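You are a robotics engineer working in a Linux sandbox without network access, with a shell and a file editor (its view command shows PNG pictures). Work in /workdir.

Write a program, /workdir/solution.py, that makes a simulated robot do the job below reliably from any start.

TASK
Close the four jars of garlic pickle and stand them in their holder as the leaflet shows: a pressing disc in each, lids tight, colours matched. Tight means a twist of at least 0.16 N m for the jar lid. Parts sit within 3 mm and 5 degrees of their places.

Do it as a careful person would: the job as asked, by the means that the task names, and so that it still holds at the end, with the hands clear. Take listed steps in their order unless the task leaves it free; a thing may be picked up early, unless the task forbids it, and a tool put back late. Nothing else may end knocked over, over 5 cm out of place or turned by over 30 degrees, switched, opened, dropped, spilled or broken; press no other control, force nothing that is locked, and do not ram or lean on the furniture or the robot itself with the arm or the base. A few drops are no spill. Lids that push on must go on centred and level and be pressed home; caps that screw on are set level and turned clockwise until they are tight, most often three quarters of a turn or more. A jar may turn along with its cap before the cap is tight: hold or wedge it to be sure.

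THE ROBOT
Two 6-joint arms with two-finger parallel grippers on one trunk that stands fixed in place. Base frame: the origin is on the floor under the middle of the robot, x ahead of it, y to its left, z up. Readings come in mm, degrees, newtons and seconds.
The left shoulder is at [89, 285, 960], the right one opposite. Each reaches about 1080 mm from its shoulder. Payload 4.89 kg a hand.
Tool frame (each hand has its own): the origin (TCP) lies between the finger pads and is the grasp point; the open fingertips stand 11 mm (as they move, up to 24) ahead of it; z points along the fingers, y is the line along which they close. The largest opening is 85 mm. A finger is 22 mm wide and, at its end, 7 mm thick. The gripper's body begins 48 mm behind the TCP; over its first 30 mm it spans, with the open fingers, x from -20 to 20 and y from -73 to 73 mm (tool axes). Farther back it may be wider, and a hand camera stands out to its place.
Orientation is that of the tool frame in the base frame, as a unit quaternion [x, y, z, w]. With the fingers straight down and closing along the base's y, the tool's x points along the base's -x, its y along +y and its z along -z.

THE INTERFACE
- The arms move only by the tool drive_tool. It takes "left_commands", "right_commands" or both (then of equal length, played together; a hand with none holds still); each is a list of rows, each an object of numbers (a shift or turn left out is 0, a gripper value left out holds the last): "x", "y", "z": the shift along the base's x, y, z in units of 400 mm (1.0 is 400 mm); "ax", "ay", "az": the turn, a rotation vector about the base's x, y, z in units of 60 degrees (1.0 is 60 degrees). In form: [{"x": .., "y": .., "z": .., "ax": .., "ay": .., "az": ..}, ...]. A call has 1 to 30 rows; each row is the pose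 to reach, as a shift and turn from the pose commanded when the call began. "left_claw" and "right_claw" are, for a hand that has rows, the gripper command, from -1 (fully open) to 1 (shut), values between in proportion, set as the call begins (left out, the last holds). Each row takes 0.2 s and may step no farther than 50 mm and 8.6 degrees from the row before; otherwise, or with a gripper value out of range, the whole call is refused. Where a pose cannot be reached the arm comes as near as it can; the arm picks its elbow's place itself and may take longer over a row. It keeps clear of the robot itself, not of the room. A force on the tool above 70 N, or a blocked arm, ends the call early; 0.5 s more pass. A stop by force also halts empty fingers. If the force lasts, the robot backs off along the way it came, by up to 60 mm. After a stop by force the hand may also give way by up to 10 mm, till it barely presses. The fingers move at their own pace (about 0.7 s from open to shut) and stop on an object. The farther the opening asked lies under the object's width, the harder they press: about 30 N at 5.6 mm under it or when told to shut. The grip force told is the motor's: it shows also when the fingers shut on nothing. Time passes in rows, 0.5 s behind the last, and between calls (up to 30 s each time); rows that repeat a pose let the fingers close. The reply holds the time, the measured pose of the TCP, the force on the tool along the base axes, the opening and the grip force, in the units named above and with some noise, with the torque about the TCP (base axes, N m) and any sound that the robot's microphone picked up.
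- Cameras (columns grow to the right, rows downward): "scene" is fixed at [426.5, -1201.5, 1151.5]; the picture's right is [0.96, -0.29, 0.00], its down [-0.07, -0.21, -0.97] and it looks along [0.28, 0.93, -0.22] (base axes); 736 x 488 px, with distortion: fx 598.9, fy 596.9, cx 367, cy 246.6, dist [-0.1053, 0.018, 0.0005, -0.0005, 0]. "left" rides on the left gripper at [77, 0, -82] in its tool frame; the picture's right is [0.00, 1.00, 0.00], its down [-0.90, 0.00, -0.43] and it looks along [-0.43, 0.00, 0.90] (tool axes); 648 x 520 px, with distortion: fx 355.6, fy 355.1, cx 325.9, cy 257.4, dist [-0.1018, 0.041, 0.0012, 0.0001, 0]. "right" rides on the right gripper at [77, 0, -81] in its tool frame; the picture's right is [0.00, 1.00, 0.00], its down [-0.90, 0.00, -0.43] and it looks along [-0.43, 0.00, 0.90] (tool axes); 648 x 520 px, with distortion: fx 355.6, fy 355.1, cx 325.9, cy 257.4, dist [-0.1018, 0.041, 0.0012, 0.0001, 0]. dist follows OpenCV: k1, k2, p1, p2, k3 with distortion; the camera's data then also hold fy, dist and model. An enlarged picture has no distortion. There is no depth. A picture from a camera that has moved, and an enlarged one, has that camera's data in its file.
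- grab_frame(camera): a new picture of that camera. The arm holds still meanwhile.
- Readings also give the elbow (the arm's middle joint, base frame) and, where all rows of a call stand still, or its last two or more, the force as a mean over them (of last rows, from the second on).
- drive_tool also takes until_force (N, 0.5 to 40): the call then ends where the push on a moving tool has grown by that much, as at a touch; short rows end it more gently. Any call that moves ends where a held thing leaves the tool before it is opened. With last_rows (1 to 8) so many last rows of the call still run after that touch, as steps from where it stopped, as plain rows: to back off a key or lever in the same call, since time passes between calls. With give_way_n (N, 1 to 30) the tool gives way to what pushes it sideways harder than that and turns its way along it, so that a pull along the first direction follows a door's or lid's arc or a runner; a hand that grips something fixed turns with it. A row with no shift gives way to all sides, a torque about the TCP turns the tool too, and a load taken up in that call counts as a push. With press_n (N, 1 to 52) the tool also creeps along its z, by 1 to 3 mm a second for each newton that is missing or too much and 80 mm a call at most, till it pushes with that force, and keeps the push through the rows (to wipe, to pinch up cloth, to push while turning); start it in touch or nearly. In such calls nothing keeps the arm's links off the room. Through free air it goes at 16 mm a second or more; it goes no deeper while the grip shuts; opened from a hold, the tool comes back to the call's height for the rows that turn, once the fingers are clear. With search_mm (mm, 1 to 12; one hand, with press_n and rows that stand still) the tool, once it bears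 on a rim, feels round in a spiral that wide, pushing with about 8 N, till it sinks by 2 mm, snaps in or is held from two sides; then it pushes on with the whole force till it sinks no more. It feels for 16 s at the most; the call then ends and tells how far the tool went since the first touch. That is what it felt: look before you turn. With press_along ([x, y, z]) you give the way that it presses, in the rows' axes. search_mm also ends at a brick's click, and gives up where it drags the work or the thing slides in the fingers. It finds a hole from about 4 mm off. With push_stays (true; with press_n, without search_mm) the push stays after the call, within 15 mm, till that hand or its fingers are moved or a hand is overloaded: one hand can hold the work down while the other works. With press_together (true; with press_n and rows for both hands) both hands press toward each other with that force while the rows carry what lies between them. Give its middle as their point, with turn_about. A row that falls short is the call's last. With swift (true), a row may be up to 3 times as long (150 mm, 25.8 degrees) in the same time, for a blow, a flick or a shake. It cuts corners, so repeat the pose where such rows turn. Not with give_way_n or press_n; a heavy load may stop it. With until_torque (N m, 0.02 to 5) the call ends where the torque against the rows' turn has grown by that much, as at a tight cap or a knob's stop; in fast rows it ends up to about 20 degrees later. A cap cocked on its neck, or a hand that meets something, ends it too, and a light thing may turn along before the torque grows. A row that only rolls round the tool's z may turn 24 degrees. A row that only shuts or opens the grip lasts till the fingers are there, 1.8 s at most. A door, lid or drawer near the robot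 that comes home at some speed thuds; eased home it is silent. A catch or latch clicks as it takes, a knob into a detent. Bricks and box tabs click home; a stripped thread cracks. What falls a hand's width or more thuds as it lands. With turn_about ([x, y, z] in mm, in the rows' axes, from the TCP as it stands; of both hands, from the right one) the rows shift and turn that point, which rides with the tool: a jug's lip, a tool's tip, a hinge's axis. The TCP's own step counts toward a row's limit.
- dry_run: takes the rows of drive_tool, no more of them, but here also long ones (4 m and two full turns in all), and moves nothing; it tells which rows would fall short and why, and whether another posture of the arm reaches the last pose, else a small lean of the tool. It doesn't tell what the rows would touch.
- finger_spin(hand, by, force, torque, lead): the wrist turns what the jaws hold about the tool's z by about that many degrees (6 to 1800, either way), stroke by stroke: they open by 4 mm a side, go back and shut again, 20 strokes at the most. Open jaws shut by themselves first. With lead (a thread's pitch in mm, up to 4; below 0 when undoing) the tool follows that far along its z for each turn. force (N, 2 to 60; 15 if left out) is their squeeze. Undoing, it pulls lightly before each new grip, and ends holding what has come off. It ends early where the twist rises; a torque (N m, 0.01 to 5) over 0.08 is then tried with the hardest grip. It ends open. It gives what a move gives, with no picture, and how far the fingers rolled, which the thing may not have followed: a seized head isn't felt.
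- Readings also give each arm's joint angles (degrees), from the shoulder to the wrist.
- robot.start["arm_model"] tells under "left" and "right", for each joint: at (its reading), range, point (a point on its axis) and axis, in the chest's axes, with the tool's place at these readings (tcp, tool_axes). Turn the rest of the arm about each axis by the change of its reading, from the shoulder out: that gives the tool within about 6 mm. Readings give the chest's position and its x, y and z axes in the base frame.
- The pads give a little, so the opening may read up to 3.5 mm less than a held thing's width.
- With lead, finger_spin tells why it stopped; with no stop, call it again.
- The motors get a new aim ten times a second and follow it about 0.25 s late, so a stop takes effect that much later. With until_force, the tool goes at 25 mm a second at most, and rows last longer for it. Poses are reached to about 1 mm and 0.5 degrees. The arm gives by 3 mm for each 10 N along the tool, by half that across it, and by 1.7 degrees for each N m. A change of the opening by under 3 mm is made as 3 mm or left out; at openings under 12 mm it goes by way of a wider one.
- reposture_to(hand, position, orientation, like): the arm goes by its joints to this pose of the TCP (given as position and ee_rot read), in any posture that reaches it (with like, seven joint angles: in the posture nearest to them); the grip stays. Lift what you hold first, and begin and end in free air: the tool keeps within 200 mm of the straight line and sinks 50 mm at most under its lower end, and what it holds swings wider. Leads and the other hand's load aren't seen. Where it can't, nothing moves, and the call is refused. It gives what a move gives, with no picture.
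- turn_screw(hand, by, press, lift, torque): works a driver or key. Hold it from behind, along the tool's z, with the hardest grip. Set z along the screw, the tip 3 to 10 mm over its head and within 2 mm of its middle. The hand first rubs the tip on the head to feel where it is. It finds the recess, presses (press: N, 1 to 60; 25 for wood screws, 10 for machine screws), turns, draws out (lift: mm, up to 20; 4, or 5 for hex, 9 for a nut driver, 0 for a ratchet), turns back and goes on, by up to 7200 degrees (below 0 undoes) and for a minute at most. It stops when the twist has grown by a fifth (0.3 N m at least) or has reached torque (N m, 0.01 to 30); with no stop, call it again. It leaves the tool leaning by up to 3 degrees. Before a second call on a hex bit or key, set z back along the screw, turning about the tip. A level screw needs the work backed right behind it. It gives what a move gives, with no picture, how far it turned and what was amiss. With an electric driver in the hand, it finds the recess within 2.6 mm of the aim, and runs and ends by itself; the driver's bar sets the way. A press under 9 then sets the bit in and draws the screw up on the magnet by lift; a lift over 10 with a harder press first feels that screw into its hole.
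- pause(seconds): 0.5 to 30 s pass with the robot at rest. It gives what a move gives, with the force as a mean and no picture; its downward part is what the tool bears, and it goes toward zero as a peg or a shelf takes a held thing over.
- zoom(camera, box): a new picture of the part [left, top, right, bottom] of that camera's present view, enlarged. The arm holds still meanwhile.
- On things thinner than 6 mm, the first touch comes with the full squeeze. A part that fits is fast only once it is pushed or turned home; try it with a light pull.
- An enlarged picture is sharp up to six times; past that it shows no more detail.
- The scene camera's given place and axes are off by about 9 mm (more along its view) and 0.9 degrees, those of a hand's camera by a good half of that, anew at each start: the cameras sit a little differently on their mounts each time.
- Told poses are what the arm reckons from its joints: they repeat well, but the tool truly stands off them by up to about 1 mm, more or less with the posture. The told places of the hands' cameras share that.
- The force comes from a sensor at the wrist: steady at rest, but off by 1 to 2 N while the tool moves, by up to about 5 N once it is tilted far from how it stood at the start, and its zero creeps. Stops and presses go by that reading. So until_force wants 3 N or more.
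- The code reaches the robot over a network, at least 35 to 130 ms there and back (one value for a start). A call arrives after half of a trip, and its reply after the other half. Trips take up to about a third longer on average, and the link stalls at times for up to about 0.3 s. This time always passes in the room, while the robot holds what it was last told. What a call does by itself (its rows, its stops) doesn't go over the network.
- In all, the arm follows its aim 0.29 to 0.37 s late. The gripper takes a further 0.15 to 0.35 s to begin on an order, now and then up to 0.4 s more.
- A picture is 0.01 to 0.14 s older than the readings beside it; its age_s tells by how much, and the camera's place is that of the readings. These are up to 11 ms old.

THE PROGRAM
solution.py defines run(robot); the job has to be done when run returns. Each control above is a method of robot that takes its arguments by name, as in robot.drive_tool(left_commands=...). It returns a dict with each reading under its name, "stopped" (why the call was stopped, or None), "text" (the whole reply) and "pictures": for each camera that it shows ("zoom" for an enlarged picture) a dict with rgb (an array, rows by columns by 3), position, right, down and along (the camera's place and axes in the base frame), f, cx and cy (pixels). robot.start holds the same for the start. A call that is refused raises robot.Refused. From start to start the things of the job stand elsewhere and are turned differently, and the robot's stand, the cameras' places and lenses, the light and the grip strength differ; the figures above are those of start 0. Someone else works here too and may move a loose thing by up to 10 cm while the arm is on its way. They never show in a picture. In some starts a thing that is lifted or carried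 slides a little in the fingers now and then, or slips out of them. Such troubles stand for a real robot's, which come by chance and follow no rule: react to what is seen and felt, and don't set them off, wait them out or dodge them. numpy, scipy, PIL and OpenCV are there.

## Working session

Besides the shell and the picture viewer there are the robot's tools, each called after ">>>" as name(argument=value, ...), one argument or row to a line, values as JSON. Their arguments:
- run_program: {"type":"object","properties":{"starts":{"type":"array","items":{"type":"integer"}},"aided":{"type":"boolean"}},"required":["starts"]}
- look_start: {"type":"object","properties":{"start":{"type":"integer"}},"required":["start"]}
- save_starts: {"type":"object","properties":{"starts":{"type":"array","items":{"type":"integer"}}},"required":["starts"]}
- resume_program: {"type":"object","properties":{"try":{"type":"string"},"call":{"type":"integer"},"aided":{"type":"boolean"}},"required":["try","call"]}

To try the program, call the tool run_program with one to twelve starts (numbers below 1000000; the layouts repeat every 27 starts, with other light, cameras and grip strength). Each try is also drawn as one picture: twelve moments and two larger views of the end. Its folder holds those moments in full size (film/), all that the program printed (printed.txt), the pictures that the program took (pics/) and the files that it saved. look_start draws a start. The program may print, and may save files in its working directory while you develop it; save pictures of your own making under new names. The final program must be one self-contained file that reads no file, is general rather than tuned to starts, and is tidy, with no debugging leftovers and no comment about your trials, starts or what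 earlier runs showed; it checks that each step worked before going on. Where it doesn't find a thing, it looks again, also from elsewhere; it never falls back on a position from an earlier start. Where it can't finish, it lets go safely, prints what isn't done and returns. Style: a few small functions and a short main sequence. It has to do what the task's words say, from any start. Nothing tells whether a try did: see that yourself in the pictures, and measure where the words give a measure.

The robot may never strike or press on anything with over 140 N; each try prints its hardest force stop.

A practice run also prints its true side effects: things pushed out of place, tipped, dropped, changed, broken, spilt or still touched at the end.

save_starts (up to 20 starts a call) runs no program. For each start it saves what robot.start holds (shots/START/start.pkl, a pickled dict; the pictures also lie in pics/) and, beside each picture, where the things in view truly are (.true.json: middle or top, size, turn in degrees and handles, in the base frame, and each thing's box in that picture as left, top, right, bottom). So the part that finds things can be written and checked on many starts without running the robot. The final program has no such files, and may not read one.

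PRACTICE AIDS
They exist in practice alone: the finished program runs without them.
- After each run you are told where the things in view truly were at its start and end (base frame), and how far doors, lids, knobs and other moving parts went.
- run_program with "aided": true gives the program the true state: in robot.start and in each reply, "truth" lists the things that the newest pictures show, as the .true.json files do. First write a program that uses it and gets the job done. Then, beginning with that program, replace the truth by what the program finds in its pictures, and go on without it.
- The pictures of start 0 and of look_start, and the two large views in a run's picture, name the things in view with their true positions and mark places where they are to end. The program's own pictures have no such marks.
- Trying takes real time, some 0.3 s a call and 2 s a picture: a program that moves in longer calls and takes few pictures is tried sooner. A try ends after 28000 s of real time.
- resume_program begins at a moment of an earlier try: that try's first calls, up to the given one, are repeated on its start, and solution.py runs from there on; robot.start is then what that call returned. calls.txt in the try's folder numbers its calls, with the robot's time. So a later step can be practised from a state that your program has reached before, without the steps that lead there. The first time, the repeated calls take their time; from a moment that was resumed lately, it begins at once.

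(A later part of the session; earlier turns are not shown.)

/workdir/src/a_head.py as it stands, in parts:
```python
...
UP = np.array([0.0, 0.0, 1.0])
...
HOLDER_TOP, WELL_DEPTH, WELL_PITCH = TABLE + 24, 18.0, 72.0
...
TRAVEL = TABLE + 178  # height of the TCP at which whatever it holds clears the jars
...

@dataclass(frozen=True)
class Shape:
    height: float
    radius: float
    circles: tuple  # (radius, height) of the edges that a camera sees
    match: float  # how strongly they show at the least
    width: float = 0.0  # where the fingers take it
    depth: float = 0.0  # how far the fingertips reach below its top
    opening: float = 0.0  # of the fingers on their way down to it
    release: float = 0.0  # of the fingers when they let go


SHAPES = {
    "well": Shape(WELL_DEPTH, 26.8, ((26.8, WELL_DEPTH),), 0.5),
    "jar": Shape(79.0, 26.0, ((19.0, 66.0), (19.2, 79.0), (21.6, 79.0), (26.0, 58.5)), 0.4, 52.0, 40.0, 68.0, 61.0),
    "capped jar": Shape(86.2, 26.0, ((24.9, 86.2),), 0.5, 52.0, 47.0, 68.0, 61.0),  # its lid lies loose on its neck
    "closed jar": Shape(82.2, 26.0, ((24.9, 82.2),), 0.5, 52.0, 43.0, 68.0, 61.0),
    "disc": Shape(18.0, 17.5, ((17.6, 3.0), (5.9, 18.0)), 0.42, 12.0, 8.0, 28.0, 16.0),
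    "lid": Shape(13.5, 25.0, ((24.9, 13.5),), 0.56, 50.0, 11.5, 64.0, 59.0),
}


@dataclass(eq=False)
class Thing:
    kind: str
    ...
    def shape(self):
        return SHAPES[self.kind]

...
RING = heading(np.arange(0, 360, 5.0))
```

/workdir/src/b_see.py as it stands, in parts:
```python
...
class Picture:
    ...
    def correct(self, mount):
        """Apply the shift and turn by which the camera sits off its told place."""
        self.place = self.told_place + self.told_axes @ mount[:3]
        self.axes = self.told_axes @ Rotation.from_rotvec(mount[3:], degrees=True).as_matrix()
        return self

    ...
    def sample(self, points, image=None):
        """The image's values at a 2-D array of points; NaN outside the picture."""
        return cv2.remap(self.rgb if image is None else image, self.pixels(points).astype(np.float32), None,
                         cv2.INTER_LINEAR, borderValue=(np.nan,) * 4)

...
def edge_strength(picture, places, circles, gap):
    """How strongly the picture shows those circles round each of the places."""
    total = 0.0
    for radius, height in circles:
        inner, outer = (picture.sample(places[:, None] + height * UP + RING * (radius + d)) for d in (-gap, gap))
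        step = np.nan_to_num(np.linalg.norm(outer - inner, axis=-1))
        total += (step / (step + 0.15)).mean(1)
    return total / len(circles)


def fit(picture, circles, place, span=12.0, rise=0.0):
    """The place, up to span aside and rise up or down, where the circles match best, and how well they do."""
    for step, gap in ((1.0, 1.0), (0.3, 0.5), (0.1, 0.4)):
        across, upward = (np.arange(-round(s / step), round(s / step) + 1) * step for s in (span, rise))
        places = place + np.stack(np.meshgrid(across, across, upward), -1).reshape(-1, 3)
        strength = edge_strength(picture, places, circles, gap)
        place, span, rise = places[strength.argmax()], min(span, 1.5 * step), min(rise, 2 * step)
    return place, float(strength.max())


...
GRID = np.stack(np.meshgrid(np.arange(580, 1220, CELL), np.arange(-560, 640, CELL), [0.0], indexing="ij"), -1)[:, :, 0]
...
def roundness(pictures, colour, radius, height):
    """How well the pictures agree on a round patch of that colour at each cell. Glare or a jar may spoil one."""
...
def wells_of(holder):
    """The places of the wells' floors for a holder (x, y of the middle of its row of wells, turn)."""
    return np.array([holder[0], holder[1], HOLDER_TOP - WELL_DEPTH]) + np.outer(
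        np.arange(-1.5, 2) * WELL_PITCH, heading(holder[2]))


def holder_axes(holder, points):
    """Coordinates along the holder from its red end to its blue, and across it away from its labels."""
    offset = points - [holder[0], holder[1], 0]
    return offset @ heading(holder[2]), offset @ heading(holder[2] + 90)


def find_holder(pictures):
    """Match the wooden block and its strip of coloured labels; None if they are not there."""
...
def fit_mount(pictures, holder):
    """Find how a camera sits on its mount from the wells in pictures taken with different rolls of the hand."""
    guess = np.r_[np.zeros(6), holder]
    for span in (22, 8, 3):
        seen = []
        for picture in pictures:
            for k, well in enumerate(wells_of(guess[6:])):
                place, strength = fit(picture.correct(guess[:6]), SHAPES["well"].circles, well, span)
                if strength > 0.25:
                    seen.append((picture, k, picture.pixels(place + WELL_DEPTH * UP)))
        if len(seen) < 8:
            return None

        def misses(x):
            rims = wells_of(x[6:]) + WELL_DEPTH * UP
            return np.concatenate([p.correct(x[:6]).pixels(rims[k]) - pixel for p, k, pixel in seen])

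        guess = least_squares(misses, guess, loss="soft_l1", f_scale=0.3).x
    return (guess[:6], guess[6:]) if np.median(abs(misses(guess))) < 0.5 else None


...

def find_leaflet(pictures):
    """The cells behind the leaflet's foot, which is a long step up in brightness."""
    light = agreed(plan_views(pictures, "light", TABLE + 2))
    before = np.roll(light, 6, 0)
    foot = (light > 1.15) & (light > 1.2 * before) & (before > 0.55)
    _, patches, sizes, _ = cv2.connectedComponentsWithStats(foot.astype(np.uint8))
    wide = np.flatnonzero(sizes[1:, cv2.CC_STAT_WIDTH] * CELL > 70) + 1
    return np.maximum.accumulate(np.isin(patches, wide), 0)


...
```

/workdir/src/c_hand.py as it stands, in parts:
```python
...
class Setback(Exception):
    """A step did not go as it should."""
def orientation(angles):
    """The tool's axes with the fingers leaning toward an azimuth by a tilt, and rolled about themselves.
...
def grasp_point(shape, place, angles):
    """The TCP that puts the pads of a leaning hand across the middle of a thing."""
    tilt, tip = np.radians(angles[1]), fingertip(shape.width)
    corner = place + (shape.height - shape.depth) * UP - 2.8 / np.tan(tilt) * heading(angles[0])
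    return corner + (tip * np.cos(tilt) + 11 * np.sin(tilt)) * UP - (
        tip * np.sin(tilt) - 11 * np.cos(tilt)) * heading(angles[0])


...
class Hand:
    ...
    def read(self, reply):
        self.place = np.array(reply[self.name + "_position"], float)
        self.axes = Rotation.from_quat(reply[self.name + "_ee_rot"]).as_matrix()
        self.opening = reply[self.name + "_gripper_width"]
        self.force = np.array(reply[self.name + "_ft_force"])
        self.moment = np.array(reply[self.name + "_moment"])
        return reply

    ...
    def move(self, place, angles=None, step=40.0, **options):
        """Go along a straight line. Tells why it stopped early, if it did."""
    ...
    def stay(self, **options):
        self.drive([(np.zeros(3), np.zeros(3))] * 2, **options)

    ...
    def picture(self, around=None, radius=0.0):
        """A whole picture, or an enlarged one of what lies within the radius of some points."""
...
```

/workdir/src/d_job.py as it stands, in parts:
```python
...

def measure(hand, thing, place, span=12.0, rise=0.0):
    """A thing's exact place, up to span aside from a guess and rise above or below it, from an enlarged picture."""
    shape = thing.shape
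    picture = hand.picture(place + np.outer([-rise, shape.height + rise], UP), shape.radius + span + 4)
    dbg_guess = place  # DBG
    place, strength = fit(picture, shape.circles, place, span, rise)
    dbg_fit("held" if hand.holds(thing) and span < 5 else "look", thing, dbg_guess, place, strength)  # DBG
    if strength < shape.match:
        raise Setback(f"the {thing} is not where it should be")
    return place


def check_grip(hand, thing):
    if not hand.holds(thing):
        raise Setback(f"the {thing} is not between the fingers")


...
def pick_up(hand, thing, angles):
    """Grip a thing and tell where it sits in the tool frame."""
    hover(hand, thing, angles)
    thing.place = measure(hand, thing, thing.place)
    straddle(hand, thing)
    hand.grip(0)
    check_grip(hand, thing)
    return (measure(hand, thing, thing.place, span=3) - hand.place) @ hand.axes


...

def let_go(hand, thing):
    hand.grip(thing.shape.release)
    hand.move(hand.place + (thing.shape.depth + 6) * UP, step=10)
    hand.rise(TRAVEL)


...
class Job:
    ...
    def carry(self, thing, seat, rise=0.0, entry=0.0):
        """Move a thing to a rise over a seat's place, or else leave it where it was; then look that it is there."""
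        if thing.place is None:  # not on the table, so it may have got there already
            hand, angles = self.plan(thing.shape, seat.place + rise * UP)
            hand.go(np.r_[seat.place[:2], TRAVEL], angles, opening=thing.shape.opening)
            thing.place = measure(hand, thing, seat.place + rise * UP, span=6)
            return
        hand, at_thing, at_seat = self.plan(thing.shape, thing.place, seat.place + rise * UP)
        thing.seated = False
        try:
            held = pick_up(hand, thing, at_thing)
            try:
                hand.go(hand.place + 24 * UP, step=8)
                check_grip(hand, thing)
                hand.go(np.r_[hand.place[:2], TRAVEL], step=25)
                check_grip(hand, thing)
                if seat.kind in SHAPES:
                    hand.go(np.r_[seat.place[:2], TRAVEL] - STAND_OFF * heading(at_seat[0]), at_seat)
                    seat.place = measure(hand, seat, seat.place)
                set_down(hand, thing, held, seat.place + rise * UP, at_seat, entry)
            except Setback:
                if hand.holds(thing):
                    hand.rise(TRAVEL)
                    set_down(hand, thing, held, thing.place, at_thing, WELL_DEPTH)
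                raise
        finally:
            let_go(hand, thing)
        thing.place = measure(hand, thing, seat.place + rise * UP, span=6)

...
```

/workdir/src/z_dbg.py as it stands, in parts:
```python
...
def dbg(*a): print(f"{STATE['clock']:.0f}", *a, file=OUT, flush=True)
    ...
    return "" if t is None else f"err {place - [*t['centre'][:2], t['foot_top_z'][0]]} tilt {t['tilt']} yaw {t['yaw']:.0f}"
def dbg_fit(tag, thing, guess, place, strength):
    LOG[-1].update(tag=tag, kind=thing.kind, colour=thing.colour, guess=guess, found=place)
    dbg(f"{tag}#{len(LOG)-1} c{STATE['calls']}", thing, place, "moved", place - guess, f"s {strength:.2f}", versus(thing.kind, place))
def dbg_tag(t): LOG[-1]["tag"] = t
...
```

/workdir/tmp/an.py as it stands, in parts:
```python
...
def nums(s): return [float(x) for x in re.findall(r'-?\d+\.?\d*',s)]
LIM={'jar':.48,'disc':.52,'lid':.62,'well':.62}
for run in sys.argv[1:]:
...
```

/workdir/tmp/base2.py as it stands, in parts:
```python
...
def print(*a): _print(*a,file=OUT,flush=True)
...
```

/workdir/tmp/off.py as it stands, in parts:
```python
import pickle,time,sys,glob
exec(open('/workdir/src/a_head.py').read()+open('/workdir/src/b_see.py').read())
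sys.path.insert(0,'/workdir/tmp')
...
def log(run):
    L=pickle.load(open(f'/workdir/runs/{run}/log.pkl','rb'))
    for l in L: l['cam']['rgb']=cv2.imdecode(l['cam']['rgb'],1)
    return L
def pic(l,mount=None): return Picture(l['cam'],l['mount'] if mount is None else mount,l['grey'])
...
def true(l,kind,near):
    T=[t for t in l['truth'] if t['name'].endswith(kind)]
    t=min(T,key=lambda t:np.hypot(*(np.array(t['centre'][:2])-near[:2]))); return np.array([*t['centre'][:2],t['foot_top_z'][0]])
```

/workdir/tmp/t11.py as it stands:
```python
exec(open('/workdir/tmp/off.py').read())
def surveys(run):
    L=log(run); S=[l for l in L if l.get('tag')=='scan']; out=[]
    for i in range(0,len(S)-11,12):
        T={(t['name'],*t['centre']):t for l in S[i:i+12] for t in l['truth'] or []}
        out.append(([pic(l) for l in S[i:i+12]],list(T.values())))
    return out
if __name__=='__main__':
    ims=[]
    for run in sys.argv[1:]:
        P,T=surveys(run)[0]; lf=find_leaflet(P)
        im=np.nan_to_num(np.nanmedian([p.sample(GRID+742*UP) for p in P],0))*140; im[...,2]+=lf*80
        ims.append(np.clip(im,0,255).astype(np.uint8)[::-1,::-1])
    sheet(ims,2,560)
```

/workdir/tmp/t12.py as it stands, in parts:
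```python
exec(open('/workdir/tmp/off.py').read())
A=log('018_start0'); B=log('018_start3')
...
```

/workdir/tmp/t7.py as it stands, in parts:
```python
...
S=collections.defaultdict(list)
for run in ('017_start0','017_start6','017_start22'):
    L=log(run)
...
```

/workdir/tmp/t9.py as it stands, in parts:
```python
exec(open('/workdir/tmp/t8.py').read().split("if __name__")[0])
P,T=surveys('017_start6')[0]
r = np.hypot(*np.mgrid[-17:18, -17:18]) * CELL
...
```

>>> resume_program(
  try="018_start0",
  call=89,
  aided=true,
)

```text
start 0: the program ran to its end; ended at 153 s after 7 calls; force stops 0; side effects: pickle jar green is still touched; picture: runs/021_start0/film.png
truly, at the start (base frame, mm): wooden jar holder middle [899.0, 45.0, 752.0], turned -94.0 degrees; pickle jar middle [789.0, -88.0, 779.0], turned -95.0 degrees; pressing disc middle [811.0, -347.0, 749.0], turned -118.0 degrees; pickle jar middle [739.0, 257.0, 779.0], turned -74.0 degrees; pressing disc middle [972.0, 351.0, 749.0], turned -110.0 degrees; pickle jar middle [776.0, 137.0, 779.0], turned -104.0 degrees; pressing disc middle [862.0, -267.0, 749.0], turned -116.0 degrees; pickle jar middle [792.0, -264.0, 779.0], turned -93.0 degrees; pressing disc middle [1000.0, 417.0, 749.0], turned -121.0 degrees; jar lid middle [870.0, 257.0, 747.0], turned -84.0 degrees; jar lid middle [996.0, -278.0, 747.0], turned -76.0 degrees; jar lid middle [888.0, -181.0, 747.0], turned -98.0 degrees; jar lid middle [867.0, 335.0, 747.0], turned -103.0 degrees
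truly, at the end (base frame, mm): wooden jar holder middle [899.0, 45.0, 752.0], turned -94.0 degrees; pickle jar middle [915.0, 152.0, 785.0], turned -95.0 degrees; pressing disc middle [811.0, -347.0, 749.0], turned -118.0 degrees; pickle jar middle [909.0, 81.0, 785.0], turned -106.0 degrees; pickle jar middle [776.0, 137.0, 895.0], turned -104.0 degrees; pressing disc middle [862.0, -267.0, 749.0], turned -116.0 degrees; pickle jar middle [792.0, -264.0, 779.0], turned -93.0 degrees; jar lid middle [870.0, 257.0, 747.0], turned -84.0 degrees; jar lid middle [996.0, -278.0, 747.0], turned -76.0 degrees; jar lid middle [888.0, -181.0, 747.0], turned -98.0 degrees; jar lid middle [867.0, 335.0, 747.0], turned -103.0 degrees; leaflet middle [1094.0, 85.0, 873.0], turned -86.0 degrees
None None [777.1 133.8 917.9] 51.4
[('jar', 915, 152, 785, 0), ('jar', 909, 81, 785, 0), ('jar', 776, 137, 895, 1), ('jar', 792, -264, 779, 0)]
```

```bash
cd /workdir; cat > tmp/t13.py <<'E'
exec(open('/workdir/tmp/off.py').read())
import collections, multiprocessing as mp
cv2.setNumThreads(1)
def make(mode):
    def es(picture, places, circles, gap):
        total = 0.0
        for radius, height in circles:
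            inner, outer = (picture.sample(places[:, None] + height * UP + RING * (radius + d)) for d in (-gap, gap))
            d = outer-inner if mode=='lin' else np.log((outer+.15)/(inner+.15))
            step = np.nan_to_num(np.linalg.norm(d, axis=-1))
            total += (step / (step + 0.15)).mean(1)
        return total / len(circles)
    return es
def work(a):
    global edge_strength
    run,mode=a; edge_strength=make(mode); S=collections.defaultdict(list)
    for l in log(run):
        if l.get('tag') not in('look','held'): continue
        k=l['kind']; p=pic(l); f=l['found']; T=l['truth']
        has=lambda n: [t for t in T if t['name'].endswith(n) and t['tilt']<5 and np.hypot(*(np.array(t['centre'][:2])-f[:2]))<8]
        def go(kind,z,tag,span=6,rise=0):
            c=SHAPES[kind].circles; pl,s=fit(p,c,np.r_[f[:2],z],span,rise)
            S[kind.split()[-1] if ' ' not in kind else 'lid',tag].append((s,s-edge_strength(p,pl+2.5*RING[::9],c,.4).mean(),pl[2]-z)); return pl
        if l['tag']=='held':
            t=has(k.split()[-1])
            if t and t[0]['foot_top_z'][0]>830: go(k,t[0]['foot_top_z'][0],'held',5,10)
            continue
        if f[2]<743:
            go(k,740,'present' if has(k.split()[-1]) else 'absent',12); continue
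        if not has('jar'): go('jar',746,'absent'); go('closed jar',746,'absent'); go('well',746,'present') if k=='well' and 0.3<1 else 0
        elif not has('lid'):
            go('jar',746,'present'); go('lid',818.7,'absent'); go('disc',806,'present' if has('disc') else 'absent')
        elif k=='lid' and abs(l['guess'][2]-818.7)<.1: go('lid',818.7,'present')
    return mode,dict(S)
if __name__=='__main__':
    runs=['017_start0','017_start6','017_start22']+[f'018_start{i}' for i in (3,4,7,9,13,19)]
    R=collections.defaultdict(list)
    for mode,S in mp.Pool(4).map(work,[(r,m) for r in runs for m in('lin','log')]):
        for k,v in S.items(): R[(*k,mode)]+=v
    for k in sorted(R): v=np.array(R[k]); print(k,len(v),np.percentile(v,[0,5,50,95,100],axis=0).T[:3 if k[1]=='held' else 2].ravel())
E
nproc; time python3 tmp/t13.py
```

```text
2
('disc', 'absent', 'lin') 72 [0.26 0.27 0.32 0.36 0.41 0.02 0.03 0.05 0.07 0.08]
('disc', 'absent', 'log') 72 [0.33 0.34 0.41 0.5  0.55 0.02 0.03 0.05 0.07 0.09]
('disc', 'held', 'lin') 47 [ 0.48  0.52  0.61  0.65  0.67  0.13  0.2   0.27  0.3   0.32 -3.3  -3.21 -0.3   2.52  9.9 ]
('disc', 'held', 'log') 47 [ 0.53  0.59  0.68  0.72  0.72  0.14  0.19  0.26  0.29  0.31 -3.2  -2.3   0.3   3.88 10.  ]
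('disc', 'present', 'lin') 98 [0.55 0.62 0.69 0.76 0.78 0.18 0.27 0.33 0.41 0.42]
('disc', 'present', 'log') 98 [0.53 0.61 0.67 0.72 0.74 0.17 0.25 0.31 0.37 0.38]
('jar', 'absent', 'lin') 82 [0.21 0.28 0.37 0.43 0.59 0.02 0.02 0.09 0.12 0.15]
('jar', 'absent', 'log') 82 [0.25 0.32 0.45 0.51 0.71 0.02 0.03 0.08 0.13 0.14]
('jar', 'held', 'lin') 52 [ 0.48  0.53  0.62  0.68  0.74  0.08  0.09  0.18  0.22  0.24 -0.9  -0.6   0.15  6.39  8.9 ]
('jar', 'held', 'log') 52 [ 0.59  0.6   0.7   0.76  0.8   0.06  0.07  0.18  0.22  0.24 -9.4  -5.57 -0.05  6.35  7.8 ]
('jar', 'present', 'lin') 173 [0.42 0.46 0.58 0.67 0.7  0.05 0.07 0.16 0.21 0.23]
('jar', 'present', 'log') 173 [0.52 0.55 0.67 0.72 0.75 0.06 0.09 0.16 0.21 0.23]
('lid', 'absent', 'lin') 217 [0.25 0.28 0.41 0.5  0.64 0.03 0.07 0.1  0.13 0.32]
('lid', 'absent', 'log') 217 [0.27 0.31 0.48 0.56 0.73 0.02 0.06 0.1  0.14 0.31]
('lid', 'held', 'lin') 122 [ 0.66  0.72  0.79  0.84  0.87  0.33  0.38  0.46  0.5   0.52 -1.7  -0.99  0.15  1.6   2.1 ]
('lid', 'held', 'log') 122 [ 0.8   0.82  0.86  0.89  0.9   0.34  0.37  0.45  0.49  0.53 -1.6  -0.79  0.3   1.7   2.2 ]
('lid', 'present', 'lin') 113 [0.64 0.7  0.78 0.84 0.84 0.33 0.38 0.46 0.53 0.54]
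('lid', 'present', 'log') 113 [0.76 0.78 0.84 0.88 0.89 0.34 0.38 0.45 0.54 0.55]
('well', 'present', 'lin') 64 [0.3  0.65 0.8  0.83 0.84 0.03 0.36 0.52 0.54 0.56]
('well', 'present', 'log') 64 [0.34 0.72 0.85 0.86 0.87 0.04 0.34 0.5  0.53 0.54]
real	0m51.025s
user	1m26.352s
sys	0m12.011s
```

```bash
cd /workdir; python3 - <<'E'
p='src/b_see.py'; s=open(p).read()
s=s.replace("np.linalg.norm(outer - inner, axis=-1)","np.linalg.norm(np.log((outer + 0.15) / (inner + 0.15)), axis=-1)")
open(p,'w').write(s)
E
cat > tmp/t14.py <<'E'
exec(open('/workdir/tmp/off.py').read())
import collections
S=collections.defaultdict(list)
for run in [f'018_start{i}' for i in (0,3,4,7,9,13,19)]+['017_start0','017_start6']:
    for i,l in enumerate(log(run)):
        if l.get('tag') not in('look','held'): continue
        k=l['kind']; p=pic(l); f=l['found']; g=l['guess']; T=l['truth']; c=SHAPES[k].circles
        has=lambda n: [t for t in T if t['name'].endswith(n) and t['tilt']<5 and np.hypot(*(np.array(t['centre'][:2])-f[:2]))<8]
        if l['tag']=='held' and g[2]>835 and run<'018' : continue
        if l['tag']=='held' and g[2]>835:
            t=max(has(k.split()[-1]),key=lambda t:t['centre'][2])['foot_top_z'][0]
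            a,b=fit(p,c,g,0.3),fit(p,c,g,5,10)
            S[k,'gain'].append((b[1]-a[1],0))
            if b[1]-a[1]>.06 or abs(t-g[2])>2 or abs(b[0][2]-t)>3: print(run,i,k,f'true dz {t-g[2]:.1f}',b[0]-g,f'{a[1]:.2f} {b[1]:.2f}',l['angles'])
        elif l['tag']=='look' and k in('jar','well') and run!='018_start19':
            c=SHAPES['jar'].circles; pl,s=fit(p,c,np.r_[f[:2],g[2]],6)
            S['jar',bool(has('jar')),bool(has('disc')),g[2]].append((s,s-edge_strength(p,pl+1.2*RING[::9],c,.4).mean()))
for k in sorted(S,key=str): v=np.array(S[k]); print(k,len(v),np.percentile(v,[0,5,50,95,100],axis=0).T.ravel())
E
python3 tmp/t14.py
```

```text
018_start3 38 jar true dz 0.1 [ 3.8  3.4 -3.6] 0.65 0.63 [  46.   25. -180.]
018_start3 43 disc true dz -0.8 [ 1.  -0.6  3.7] 0.69 0.66 [-46.  25. 180.]
018_start3 101 lid true dz 3.7 [-1.9 -2.2  3.7] 0.54 0.80 [  46.   25. -180.]
018_start3 103 lid true dz 2.8 [-2.2 -2.7  4.1] 0.51 0.81 [  46.   25. -180.]
018_start4 53 disc true dz 0.6 [ 0.9 -0.2  5.5] 0.67 0.63 [-46.  32. 180.]
018_start7 72 jar true dz -0.5 [ 1.6 -1.4  5.2] 0.71 0.63 [-62.  25. 180.]
018_start9 23 jar true dz 0.5 [3.6 1.7 6.9] 0.70 0.63 [  46.   25. -180.]
018_start9 38 jar true dz -0.5 [2.6 2.5 5.7] 0.71 0.63 [  46.   25. -180.]
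018_start19 73 jar true dz -0.2 [-0.6 -4.   6.9] 0.70 0.62 [-94.  25. 180.]
018_start19 79 jar true dz -0.4 [ 0.8  2.8 -7.8] 0.70 0.64 [  46.   25. -180.]
('capped jar', 'gain') 12 [0.   0.   0.   0.02 0.02 0.   0.   0.   0.   0.  ]
('closed jar', 'gain') 12 [-0.    0.    0.    0.03  0.04  0.    0.    0.    0.    0.  ]
('disc', 'gain') 23 [-0.04 -0.03  0.    0.01  0.02  0.    0.    0.    0.    0.  ]
('jar', 'gain') 27 [-0.09 -0.08  0.    0.03  0.06  0.    0.    0.    0.    0.  ]
('jar', False, False, np.float64(740.0)) 3 [0.23 0.26 0.44 0.46 0.46 0.02 0.02 0.03 0.04 0.04]
('jar', False, False, np.float64(746.0)) 58 [0.32 0.33 0.44 0.5  0.51 0.01 0.02 0.07 0.11 0.12]
('jar', True, False, np.float64(740.0)) 32 [0.62 0.65 0.69 0.72 0.73 0.15 0.17 0.19 0.22 0.22]
('jar', True, False, np.float64(746.0)) 57 [0.57 0.63 0.69 0.72 0.75 0.07 0.12 0.16 0.18 0.19]
('jar', True, True, np.float64(746.0)) 23 [0.61 0.64 0.69 0.72 0.73 0.06 0.06 0.12 0.16 0.18]
('lid', 'gain') 20 [-0.01 -0.    0.    0.26  0.3   0.    0.    0.    0.    0.  ]
```

```bash
cd /workdir; python3 - <<'E'
p='src/a_head.py'; s=open(p).read()
i=s.index('@dataclass(frozen=True)'); j=s.index('@dataclass(eq=False)')
s=s[:i]+'''@dataclass(frozen=True)
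class Shape:
    height: float
    radius: float
    circles: tuple  # (radius, height) of the edges that a camera sees
    match: float  # how well they match at the least
    width: float = 52.0  # where the fingers take it
    depth: float = 40.0  # how far the fingertips reach below its top
    bite: float = 0.0  # how far they reach past the pads' first touch
    opening: float = 68.0  # of the fingers on their way down to it
    release: float = 61.0  # of the fingers when they let go


SHAPES = {
    "well": Shape(WELL_DEPTH, 26.8, ((26.8, WELL_DEPTH),), 0.8),
    "jar": Shape(79.0, 26.0, ((19.0, 66.0), (19.2, 79.0), (21.6, 79.0), (26.0, 58.5)), 0.58),
    "capped jar": Shape(86.2, 26.0, ((24.9, 86.2),), 0.8, depth=47.0),  # its lid is set on but not turned
    "closed jar": Shape(82.2, 26.0, ((24.9, 82.2),), 0.8, depth=43.0),
    "disc": Shape(18.0, 17.5, ((17.6, 3.0), (5.9, 18.0)), 0.64, 12.0, 8.0, 2.8, 28.0, 16.0),
    "lid": Shape(13.5, 25.0, ((24.9, 13.5),), 0.8, 50.0, 11.5, 2.8, 64.0, 59.0),
}


'''+s[j:]
open(p,'w').write(s)
p='src/c_hand.py'; s=open(p).read()
s=s.replace("- 2.8 / np.tan(tilt)","- shape.bite / np.tan(tilt)")
open(p,'w').write(s)
p='src/b_see.py'; s=open(p).read()
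s=s.replace("    return place, float(strength.max())","    return place, 2 * strength.max() - edge_strength(picture, place + 2.5 * RING[::9], circles, gap).mean()")
s=s.replace("""                place, strength = fit(picture.correct(guess[:6]), SHAPES["well"].circles, well, span)
                if strength > 0.25:""","""                place, match = fit(picture.correct(guess[:6]), SHAPES["well"].circles, well, span)
                if match > 0.55:""")
s=s.replace('def find_leaflet(pictures):','def find_leaflet(pictures, holder):').replace("& (before > 0.55)\n","& (before > 0.55) & (GRID[..., 0] > holder[0])\n")
open(p,'w').write(s)
p='src/d_job.py'; s=open(p).read()
i=s.index('def measure('); j=s.index('def check_grip')
s=s[:i]+'''def close_up(hand, shape, place, margin):
    """An enlarged picture of a thing that is within a margin of a place."""
    return hand.picture(place + np.outer([0, shape.height], UP), shape.radius + margin + 4)


def measure(hand, thing, guess, span=12.0, rise=0.0, doubt=0.0):
    """A thing's exact place, up to span aside from a guess and rise above or below it."""
    place, match = fit(close_up(hand, thing.shape, guess, span), thing.shape.circles, guess, span, rise)
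    dbg_fit("look", thing, guess, place, match)  # DBG
    if match < thing.shape.match + doubt:
        raise Setback(f"the {thing} is not where it should be")
    return place


'''+s[j:]
i=s.index('    return (measure(hand, thing, thing.place, span=3)'); j=s.index('def let_go')
s=s[:i]+'''    place, match = fit(close_up(hand, thing.shape, thing.place, 3), thing.shape.circles, thing.place, 3)
    dbg_fit("held", thing, thing.place, place, match)  # DBG
    return (place - hand.place) @ hand.axes


def in_fingers(hand, thing, held):
    """Where a thing is now that sat at a place in the tool frame, for it may have slid between the fingers."""
    check_grip(hand, thing)
    guess = hand.place + hand.axes @ held
    picture = close_up(hand, thing.shape, guess, 8)
    (_, unmoved), *others = (fit(picture, thing.shape.circles, guess, *room) for room in ((0.3, 0), (0.3, 14), (6, 10)))
    place, match = max(others, key=lambda found: found[1])
    dbg_fit("held", thing, guess, place if match > unmoved + 0.08 else guess, match, unmoved)  # DBG
    return place if match > unmoved + 0.08 else guess


def set_down(hand, thing, held, place, angles, entry):
    """Lower what the hand holds to a place; over the last entry mm it has to fit."""
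    hand.go(np.r_[(place - orientation(angles) @ held)[:2], TRAVEL], angles)
    held = (in_fingers(hand, thing, held) - hand.place) @ hand.axes
    tcp = place - orientation(angles) @ held
    hand.go(tcp + (entry + 10) * UP, step=25)
    hand.move(tcp - 4 * UP, step=2.2, until_force=4)
    dbg("down", thing, hand.place - tcp, hand.force)  # DBG

    def is_down():
        return hand.place[2] < tcp[2] + 2 or in_fingers(hand, thing, held)[2] < place[2] + 1 + entry / 4

    for easing in ({}, {"search_mm": 4}):
        if is_down():
            return
        hand.stay(press_n=9, press_along=[0, 0, -1], **easing)
        dbg("searched", easing, hand.place - tcp, hand.force)  # DBG
    if thing.kind != "lid" and not is_down():  # a lid stays, for lifting it would lift its jar
        raise Setback(f"the {thing} does not go down")


'''+s[j:]
s=s.replace("find_leaflet(pictures)","find_leaflet(pictures, self.holder)")
s=s.replace("""            thing.place = measure(hand, thing, seat.place + rise * UP, span=6)
            return""","""            thing.place = measure(hand, thing, seat.place + rise * UP, span=6, doubt=0.1)
            return""")
open(p,'w').write(s)
p='src/z_dbg.py'; s=open(p).read()
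s=s.replace("place, strength):\n    LOG","place, strength, un=None):\n    LOG").replace('f"s {strength:.2f}",','f"s {strength:.2f}" + (f" was {un:.2f}" if un else ""),')
open(p,'w').write(s)
p='tmp/an.py'; s=open(p).read()
s=s.replace("LIM={'jar':.48,'disc':.52,'lid':.62,'well':.62}","LIM={'jar':.68,'disc':.76,'lid':.95,'well':.95}")
open(p,'w').write(s)
E
./build.sh
cat > tmp/t15.py <<'E'
exec(open('/workdir/tmp/t11.py').read().split("if __name__")[0])
for run in sys.argv[1:]:
    L=log(run); 
    for idx in ((1,2,3),(11,12,13)):
        P=[pic(L[i],np.zeros(6)) for i in idx]; h=find_holder([pic(L[idx[0]-1],np.zeros(6))]); 
        ms=[fit(pic(L[i],L[idx[2]+1]['mount']),SHAPES['well'].circles,w,10)[1] for i in idx for w in wells_of(h)]
        r=fit_mount(P,h); print(run,np.sort(ms)[[0,1,6]], r and r[0]-L[idx[2]+1]['mount'],end=' ')
    P,T=surveys(run)[0]; h=r[1]; lf=find_leaflet(P,h); a,c=holder_axes(h,GRID); free=((abs(a)>160)|(abs(c+8)>56))&~lf
    near=lambda c,r: np.linalg.norm(GRID[...,:2]-c[:2],axis=-1)<r
    sc=roundness(P,'solid',24,60)*free; tr=[]
    for t in T:
        if t['name'].endswith('jar'): c=t['centre']; m=sc*near(c,25); tr.append(f"{m.max():.2f}/{np.linalg.norm(GRID.reshape(-1,3)[m.argmax(),:2]-c[:2]):.0f}"); sc=sc*~near(c,46)
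    for t in T:
        if t['name'].endswith('lid'): sc=sc*~near(t['centre'],47)
    print('\n    ',*tr,f'false {sc.max():.2f}',GRID.reshape(-1,3)[sc.argmax(),:2],'leaflet x',GRID[lf][:,0].min(),'y',GRID[lf][:,1].min(),GRID[lf][:,1].max())
E
python3 tmp/t15.py 018_start{0,3,4,7,9,13,18,19}; grep -E "stroke|fine" runs/018_start7/out.txt | head -26 | cut -c1-60 | paste - -; python3 tmp/an.py 018_start{7,9,13} | grep -vE "look#|held#|==" | head -30
```

```text
810 solution.py
018_start0 [0.36 1.01 1.17] [ 0.35  0.15 -0.03  0.03 -0.07 -0.05] 018_start0 [0.85 1.16 1.29] None 584 stroke -125.0 [ 0.7 -0.2  1.8] 0.2	595 stroke -125.0 [-0.2 -0.3  2. ] 0.22
607 stroke -125.0 [0.8 0.2 2.3] 0.16	618 stroke -124.0 [ 2.5 -0.4  1.6] 0.17
619   fine -125.0 [ 0.5 -0.6  2.4] 0.17	630 stroke -125.0 [3.4 1.5 1.2] 0.16
641 stroke -105.0 [ 1.3  1.6 -0.8] 0.02	642   fine -104.8 [ 2.   0.9 -1. ] 0.13
643   fine -105.7 [ 1.6  0.9 -1.5] 0.25	644   fine -106.7 [ 1.4  1.4 -0.5] 0.22
645   fine -107.7 [ 1.7  0.8 -1.4] 0.23	646   fine -108.5 [ 1.2  1.5 -1.5] 0.25
647   fine -110.1 [ 0.8  1.  -1.4] 0.28	648   fine -110.6 [ 1.7  0.8 -1.5] 0.26
649   fine -111.6 [ 1.4  1.  -1.3] 0.26	650   fine -112.6 [ 0.8  1.1 -1. ] 0.32
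651   fine -114.0 [ 0.9  0.9 -0.7] 0.36	750 stroke -124.0 [ 0.9 -1.7  2.4] 0.17
752   fine -125.2 [-1.3  0.3  4.5] 0.2	763 stroke -126.0 [ 1.3 -0.1  2.3] 0.19
774 stroke -125.0 [ 0.8 -0.1  1.9] 0.17	785 stroke -125.0 [0.1 0.3 2.3] 0.2
796 stroke -125.0 [0.6 0.  2. ] 0.22	807 stroke -110.0 [ 1.   1.3 -0.2] -0.05
808   fine -110.0 [ 1.2  1.5 -1.2] 0.17	809   fine -110.7 [ 2.   1.2 -0.9] 0.34
##### 018_start7
   80 SETBACK the red jar is not where it should be
   116 SETBACK the red jar is not where it should be
   189 SETBACK the yellow jar is not where it should be
   1213 end; calls 745 real 1351
##### 018_start9
   72 found solid [ 752. -242.] 0.6
   1181 end; calls 681 real 1331
##### 018_start13
   83 SETBACK the red jar is not where it should be
   121 SETBACK the red jar is not where it should be
   1258 end; calls 736 real 1375Traceback (most recent call last):
  File "/workdir/tmp/t15.py", line 8, in <module>
    P,T=surveys(run)[0]; h=r[1]; lf=find_leaflet(P,h); a,c=holder_axes(h,GRID); free=((abs(a)>160)|(abs(c+8)>56))&~lf
                           ~^^^
TypeError: 'NoneType' object is not subscriptable
```

```bash
cd /workdir; ls; ls src tmp; cat build.sh; wc -l src/*; cat src/a_head.py src/b_see.py
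```

```text
build.sh
pics
runs
shots
solution.py
src
start0
tmp
src:
a_head.py
b_see.py
c_hand.py
d_job.py
z_dbg.py

tmp:
an.py
ba1.py
base.py
base2.py
e1.py
e10.py
e11.py
e2.py
e3.py
e4.py
e5.py
e6.py
e7.py
e8.py
e9.py
edge.py
exp_head.py
expb.sh
kin.py
m.png
m2.png
m_left.png
m_right.png
m_scene.png
mont.py
off.py
src_016
t1.py
t10.py
t11.py
t12.py
t13.py
t14.py
t15.py
t2.py
t3.py
t4.py
t5.py
t6.py
t7.py
t7b.py
t8.py
t9.py
vis.py
#!/bin/bash
cd /workdir
if [ "$1" = final ]; then cat src/[a-y]_*.py | grep -v '# DBG$' > solution.py; else cat src/[a-z]_*.py > solution.py; fi
python3 -m py_compile solution.py && rm -rf __pycache__ && wc -l solution.py
   69 src/a_head.py
  207 src/b_see.py
  163 src/c_hand.py
  327 src/d_job.py
   44 src/z_dbg.py
  810 total
"""Close four pickle jars and stand them in their holder, as the leaflet shows.

Lengths are in mm and angles in degrees, in the base frame. A thing's place is the middle of its underside.
"""
from dataclasses import dataclass
from functools import cached_property

import cv2
import numpy as np
from scipy.optimize import least_squares, linear_sum_assignment
from scipy.spatial.transform import Rotation

UP = np.array([0.0, 0.0, 1.0])
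TABLE = 740.0
HOLDER_TOP, WELL_DEPTH, WELL_PITCH = TABLE + 24, 18.0, 72.0
PICKLE_LEVEL, LID_LOOSE, LID_TIGHT = 60.0, 72.7, 68.7  # heights of a disc and a lid over their jar's underside
THREAD_PITCH = 4.0
SNUG = 0.35  # N m, twice the twist that counts as tight
TRAVEL = TABLE + 178  # height of the TCP at which whatever it holds clears the jars
COLOURS = ("red", "yellow", "green", "blue")  # in the order of the wells
HUES = {"red": (0, 14), "yellow": (46, 13), "green": (135, 35), "blue": (220, 30), "wood": (25, 12),
        "any": (0, 180)}


@dataclass(frozen=True)
class Shape:
    height: float
    radius: float
    circles: tuple  # (radius, height) of the edges that a camera sees
    match: float  # how well they match at the least
    width: float = 52.0  # where the fingers take it
    depth: float = 40.0  # how far the fingertips reach below its top
    bite: float = 0.0  # how far they reach past the pads' first touch
    opening: float = 68.0  # of the fingers on their way down to it
    release: float = 61.0  # of the fingers when they let go


SHAPES = {
    "well": Shape(WELL_DEPTH, 26.8, ((26.8, WELL_DEPTH),), 0.8),
    "jar": Shape(79.0, 26.0, ((19.0, 66.0), (19.2, 79.0), (21.6, 79.0), (26.0, 58.5)), 0.58),
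    "capped jar": Shape(86.2, 26.0, ((24.9, 86.2),), 0.8, depth=47.0),  # its lid is set on but not turned
    "closed jar": Shape(82.2, 26.0, ((24.9, 82.2),), 0.8, depth=43.0),
    "disc": Shape(18.0, 17.5, ((17.6, 3.0), (5.9, 18.0)), 0.64, 12.0, 8.0, 2.8, 28.0, 16.0),
    "lid": Shape(13.5, 25.0, ((24.9, 13.5),), 0.8, 50.0, 11.5, 2.8, 64.0, 59.0),
}


@dataclass(eq=False)
class Thing:
    kind: str
    colour: str  # a disc goes by the colour of its jar
    place: np.ndarray = None  # None while it is not known
    seated: bool = False  # in the holder

    @property
    def shape(self):
        return SHAPES[self.kind]

    def __str__(self):
        return f"{self.colour} {self.kind}"


def heading(angle):
    """The level unit vector at this angle from the base's x."""
    a = np.radians(angle)
    return np.stack([np.cos(a), np.sin(a), 0 * a], -1)


RING = heading(np.arange(0, 360, 5.0))


# ---------------------------------------------------------------- seeing

class Picture:
    """A hand camera's picture. Its colours are scaled so that the table is (1, 1, 1)."""

    def __init__(self, data, mount, grey):
        self.rgb = data["rgb"].astype(np.float32) / np.float32(grey)
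        self.told_place = np.array(data["position"], float)
        self.told_axes = Rotation.from_matrix(np.array([data["right"], data["down"], data["along"]]).T).as_matrix()
        self.focus = np.array([data["f"], data.get("fy", data["f"])])
        self.middle = np.array([data["cx"], data["cy"]])
        self.dist = data.get("dist", np.zeros(5))
        self.correct(mount)

    def correct(self, mount):
        """Apply the shift and turn by which the camera sits off its told place."""
        self.place = self.told_place + self.told_axes @ mount[:3]
        self.axes = self.told_axes @ Rotation.from_rotvec(mount[3:], degrees=True).as_matrix()
        return self

    def pixels(self, points):
        q = (points - self.place) @ self.axes
        x, y = np.clip(np.moveaxis(q[..., :2] / np.maximum(q[..., 2:], 1), -1, 0), -1.5, 1.5)
        k1, k2, p1, p2, _ = self.dist
        r = x * x + y * y
        gain = 1 + k1 * r + k2 * r * r
        return self.middle + self.focus * np.stack([x * gain + 2 * p1 * x * y + p2 * (r + 2 * x * x),
                                                    y * gain + 2 * p2 * x * y + p1 * (r + 2 * y * y)], -1)

    def sample(self, points, image=None):
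        """The image's values at a 2-D array of points; NaN outside the picture."""
        return cv2.remap(self.rgb if image is None else image, self.pixels(points).astype(np.float32), None,
                         cv2.INTER_LINEAR, borderValue=(np.nan,) * 4)

    @cached_property
    def masks(self):
        """For each colour: 1 where a whole picture shows it, 0 where not, NaN where the open fingers are."""
        rgb = cv2.GaussianBlur(self.rgb, (0, 0), 0.7)
        masks = {name: has_colour(rgb, name) for name in HUES}
        light = rgb.mean(-1)
        table = np.where(masks["any"] | (light < 0.6), 1, light)
        relative = light * 100 / cv2.medianBlur(np.clip(table * 100, 1, 255).astype(np.uint8), 91)
        masks["white"] = cv2.morphologyEx(np.uint8(~masks["any"] & (relative > 1.16)), cv2.MORPH_CLOSE, np.ones((15, 15)))
        masks["solid"] = masks["any"] | (abs(relative - 0.9) > 0.33)
        masks["light"] = light * ~masks["any"]
        row, column = np.indices(light.shape)
        hidden = (row > self.middle[1] + 55) & (abs(column - self.middle[0]) > 105)
        return {name: np.where(hidden, np.nan, mask).astype(np.float32) for name, mask in masks.items()}


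def has_colour(rgb, name):
    hue, saturation, value = np.moveaxis(cv2.cvtColor(np.nan_to_num(rgb), cv2.COLOR_RGB2HSV), -1, 0)
    middle, spread = HUES[name]
    return (saturation > 0.22) & (value > 0.12) & (abs((hue - middle + 180) % 360 - 180) <= spread)


def edge_strength(picture, places, circles, gap):
    """How strongly the picture shows those circles round each of the places."""
    total = 0.0
    for radius, height in circles:
        inner, outer = (picture.sample(places[:, None] + height * UP + RING * (radius + d)) for d in (-gap, gap))
        step = np.nan_to_num(np.linalg.norm(np.log((outer + 0.15) / (inner + 0.15)), axis=-1))
        total += (step / (step + 0.15)).mean(1)
    return total / len(circles)


def fit(picture, circles, place, span=12.0, rise=0.0):
    """The place, up to span aside and rise up or down, where the circles match best, and how well they do."""
    for step, gap in ((1.0, 1.0), (0.3, 0.5), (0.1, 0.4)):
        across, upward = (np.arange(-round(s / step), round(s / step) + 1) * step for s in (span, rise))
        places = place + np.stack(np.meshgrid(across, across, upward), -1).reshape(-1, 3)
        strength = edge_strength(picture, places, circles, gap)
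        place, span, rise = places[strength.argmax()], min(span, 1.5 * step), min(rise, 2 * step)
    return place, 2 * strength.max() - edge_strength(picture, place + 2.5 * RING[::9], circles, gap).mean()


CELL = 2.0
GRID = np.stack(np.meshgrid(np.arange(580, 1220, CELL), np.arange(-560, 640, CELL), [0.0], indexing="ij"), -1)[:, :, 0]


def plan_views(pictures, colour, height):
    """Each picture's mask of that colour, as seen from above on a level plane."""
    return np.array([p.sample(GRID + height * UP, p.masks[colour]) for p in pictures])


def agreed(views):
    """The share of the pictures that show the colour at each cell, among those that see the cell."""
    return np.nansum(views, 0) / np.maximum(np.isfinite(views).sum(0), 1).astype(np.float32)


def roundness(pictures, colour, radius, height):
    """How well the pictures agree on a round patch of that colour at each cell. Glare or a jar may spoil one."""
    r = np.hypot(*np.mgrid[-17:18, -17:18]) * CELL
    inside, outside = r < radius - 2, (r > radius + 2) & (r < radius + 8)
    kernel = inside / inside.sum() - 0.7 * outside / outside.sum()
    views = plan_views(pictures, colour, TABLE + height)
    seen = np.array([cv2.erode(np.isfinite(view).astype(np.uint8), inside.astype(np.uint8)) for view in views]) > 0
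    scores = np.array([cv2.filter2D(np.nan_to_num(view), -1, kernel) for view in views])
    count = seen.sum(0)
    worst = np.where(seen, scores, 1).min(0) * (count > 2)
    return ((scores * seen).sum(0) - worst) / np.maximum(count - (count > 2), 2)


def wells_of(holder):
    """The places of the wells' floors for a holder (x, y of the middle of its row of wells, turn)."""
    return np.array([holder[0], holder[1], HOLDER_TOP - WELL_DEPTH]) + np.outer(
        np.arange(-1.5, 2) * WELL_PITCH, heading(holder[2]))


def holder_axes(holder, points):
    """Coordinates along the holder from its red end to its blue, and across it away from its labels."""
    offset = points - [holder[0], holder[1], 0]
    return offset @ heading(holder[2]), offset @ heading(holder[2] + 90)


def find_holder(pictures):
    """Match the wooden block and its strip of coloured labels; None if they are not there."""
    wood, *labels = (agreed(plan_views(pictures, name, HOLDER_TOP)) for name in ("wood",) + COLOURS)
    patch = np.stack([*np.mgrid[-85:86, -85:86] * CELL, np.zeros((171, 171))], -1)

    def match(turn):
        along, across = holder_axes((0, 0, turn), patch)
        block = (abs(along) < 148) & (abs(across - 3) < 33)
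        border = (abs(along) < 165) & (abs(across + 8) < 62) & ~((abs(along) < 153) & (abs(across + 8) < 49))
        score = cv2.filter2D(wood, -1, block / block.sum() - border / border.sum())
        for k, view in enumerate(labels):
            label = (abs(along - (k - 1.5) * WELL_PITCH) < 26) & (abs(across + 41) < 6)
            score += cv2.filter2D(view, -1, label / label.sum() / 4)
        return score.max(), (*GRID.reshape(-1, 3)[score.argmax(), :2], turn)

    turn = max(map(match, range(-180, 180, 8)))[1][2]
    score, holder = max(map(match, range(turn - 6, turn + 7, 2)))
    return np.array(holder) if score > 0.9 else None


def fit_mount(pictures, holder):
    """Find how a camera sits on its mount from the wells in pictures taken with different rolls of the hand."""
    guess = np.r_[np.zeros(6), holder]
    for span in (22, 8, 3):
        seen = []
        for picture in pictures:
            for k, well in enumerate(wells_of(guess[6:])):
                place, match = fit(picture.correct(guess[:6]), SHAPES["well"].circles, well, span)
                if match > 0.55:
                    seen.append((picture, k, picture.pixels(place + WELL_DEPTH * UP)))
        if len(seen) < 8:
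            return None

        def misses(x):
            rims = wells_of(x[6:]) + WELL_DEPTH * UP
            return np.concatenate([p.correct(x[:6]).pixels(rims[k]) - pixel for p, k, pixel in seen])

        guess = least_squares(misses, guess, loss="soft_l1", f_scale=0.3).x
    return (guess[:6], guess[6:]) if np.median(abs(misses(guess))) < 0.5 else None


def label_votes(pictures, jar):
    """How much of each colour the pictures show on the stripes of a jar's label."""
    votes = np.zeros(len(COLOURS))
    for picture in pictures:
        facing = RING[RING @ (picture.place - jar) > 90]
        if len(facing):
            rgb = picture.sample(jar + facing * SHAPES["jar"].radius + np.outer([15, 18, 37, 40], UP)[:, None])
            votes += [has_colour(rgb, name).sum() for name in COLOURS]
    return votes / max(votes.sum(), 1)


def find_leaflet(pictures, holder):
    """The cells behind the leaflet's foot, which is a long step up in brightness."""
    light = agreed(plan_views(pictures, "light", TABLE + 2))
    before = np.roll(light, 6, 0)
    foot = (light > 1.15) & (light > 1.2 * before) & (before > 0.55) & (GRID[..., 0] > holder[0])
    _, patches, sizes, _ = cv2.connectedComponentsWithStats(foot.astype(np.uint8))
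    wide = np.flatnonzero(sizes[1:, cv2.CC_STAT_WIDTH] * CELL > 70) + 1
    return np.maximum.accumulate(np.isin(patches, wide), 0)


def find_loose(pictures, free, things):
    """Give the things their places on the free cells of the table; None to those that are not seen."""
    looks = {t: ("white", 17.5, 3) if t.kind == "disc" else (t.colour, 25, 12) if t.kind == "lid" else ("solid", 24, 60)
             for t in things}
    scores = {look: roundness(pictures, *look) * free for look in set(looks.values())}
    found = {look: [] for look in scores}
    while scores:
        look = max(scores, key=lambda look: scores[look].max())
        if scores[look].max() < (0.6 if look[0] == "solid" else 0.75):
            del scores[look]
            continue
        found[look].append(GRID.reshape(-1, 3)[scores[look].argmax()] + TABLE * UP)
        dbg("  found", look[0], found[look][-1][:2], round(float(scores[look].max()), 2))  # DBG
        distance = np.linalg.norm(GRID[..., :2] - found[look][-1][:2], axis=-1)
        scores = {other: score * (distance > look[1] + other[1] - 2) for other, score in scores.items()
                  if len(found[other]) < list(looks.values()).count(other)}
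    for look, places in found.items():
        alike = [t for t in things if looks[t] == look]
        places.sort(key=lambda place: -place[1])
        for thing in alike:
            thing.place = None
        if look[0] == "solid" and places:
            votes = np.array([label_votes(pictures, place) for place in places])
            pairs = zip(*linear_sum_assignment(-votes[:, [COLOURS.index(t.colour) for t in alike]]))
        else:
            pairs = enumerate(range(len(places)))
        for j, k in pairs:
            alike[k].place = places[j]
```

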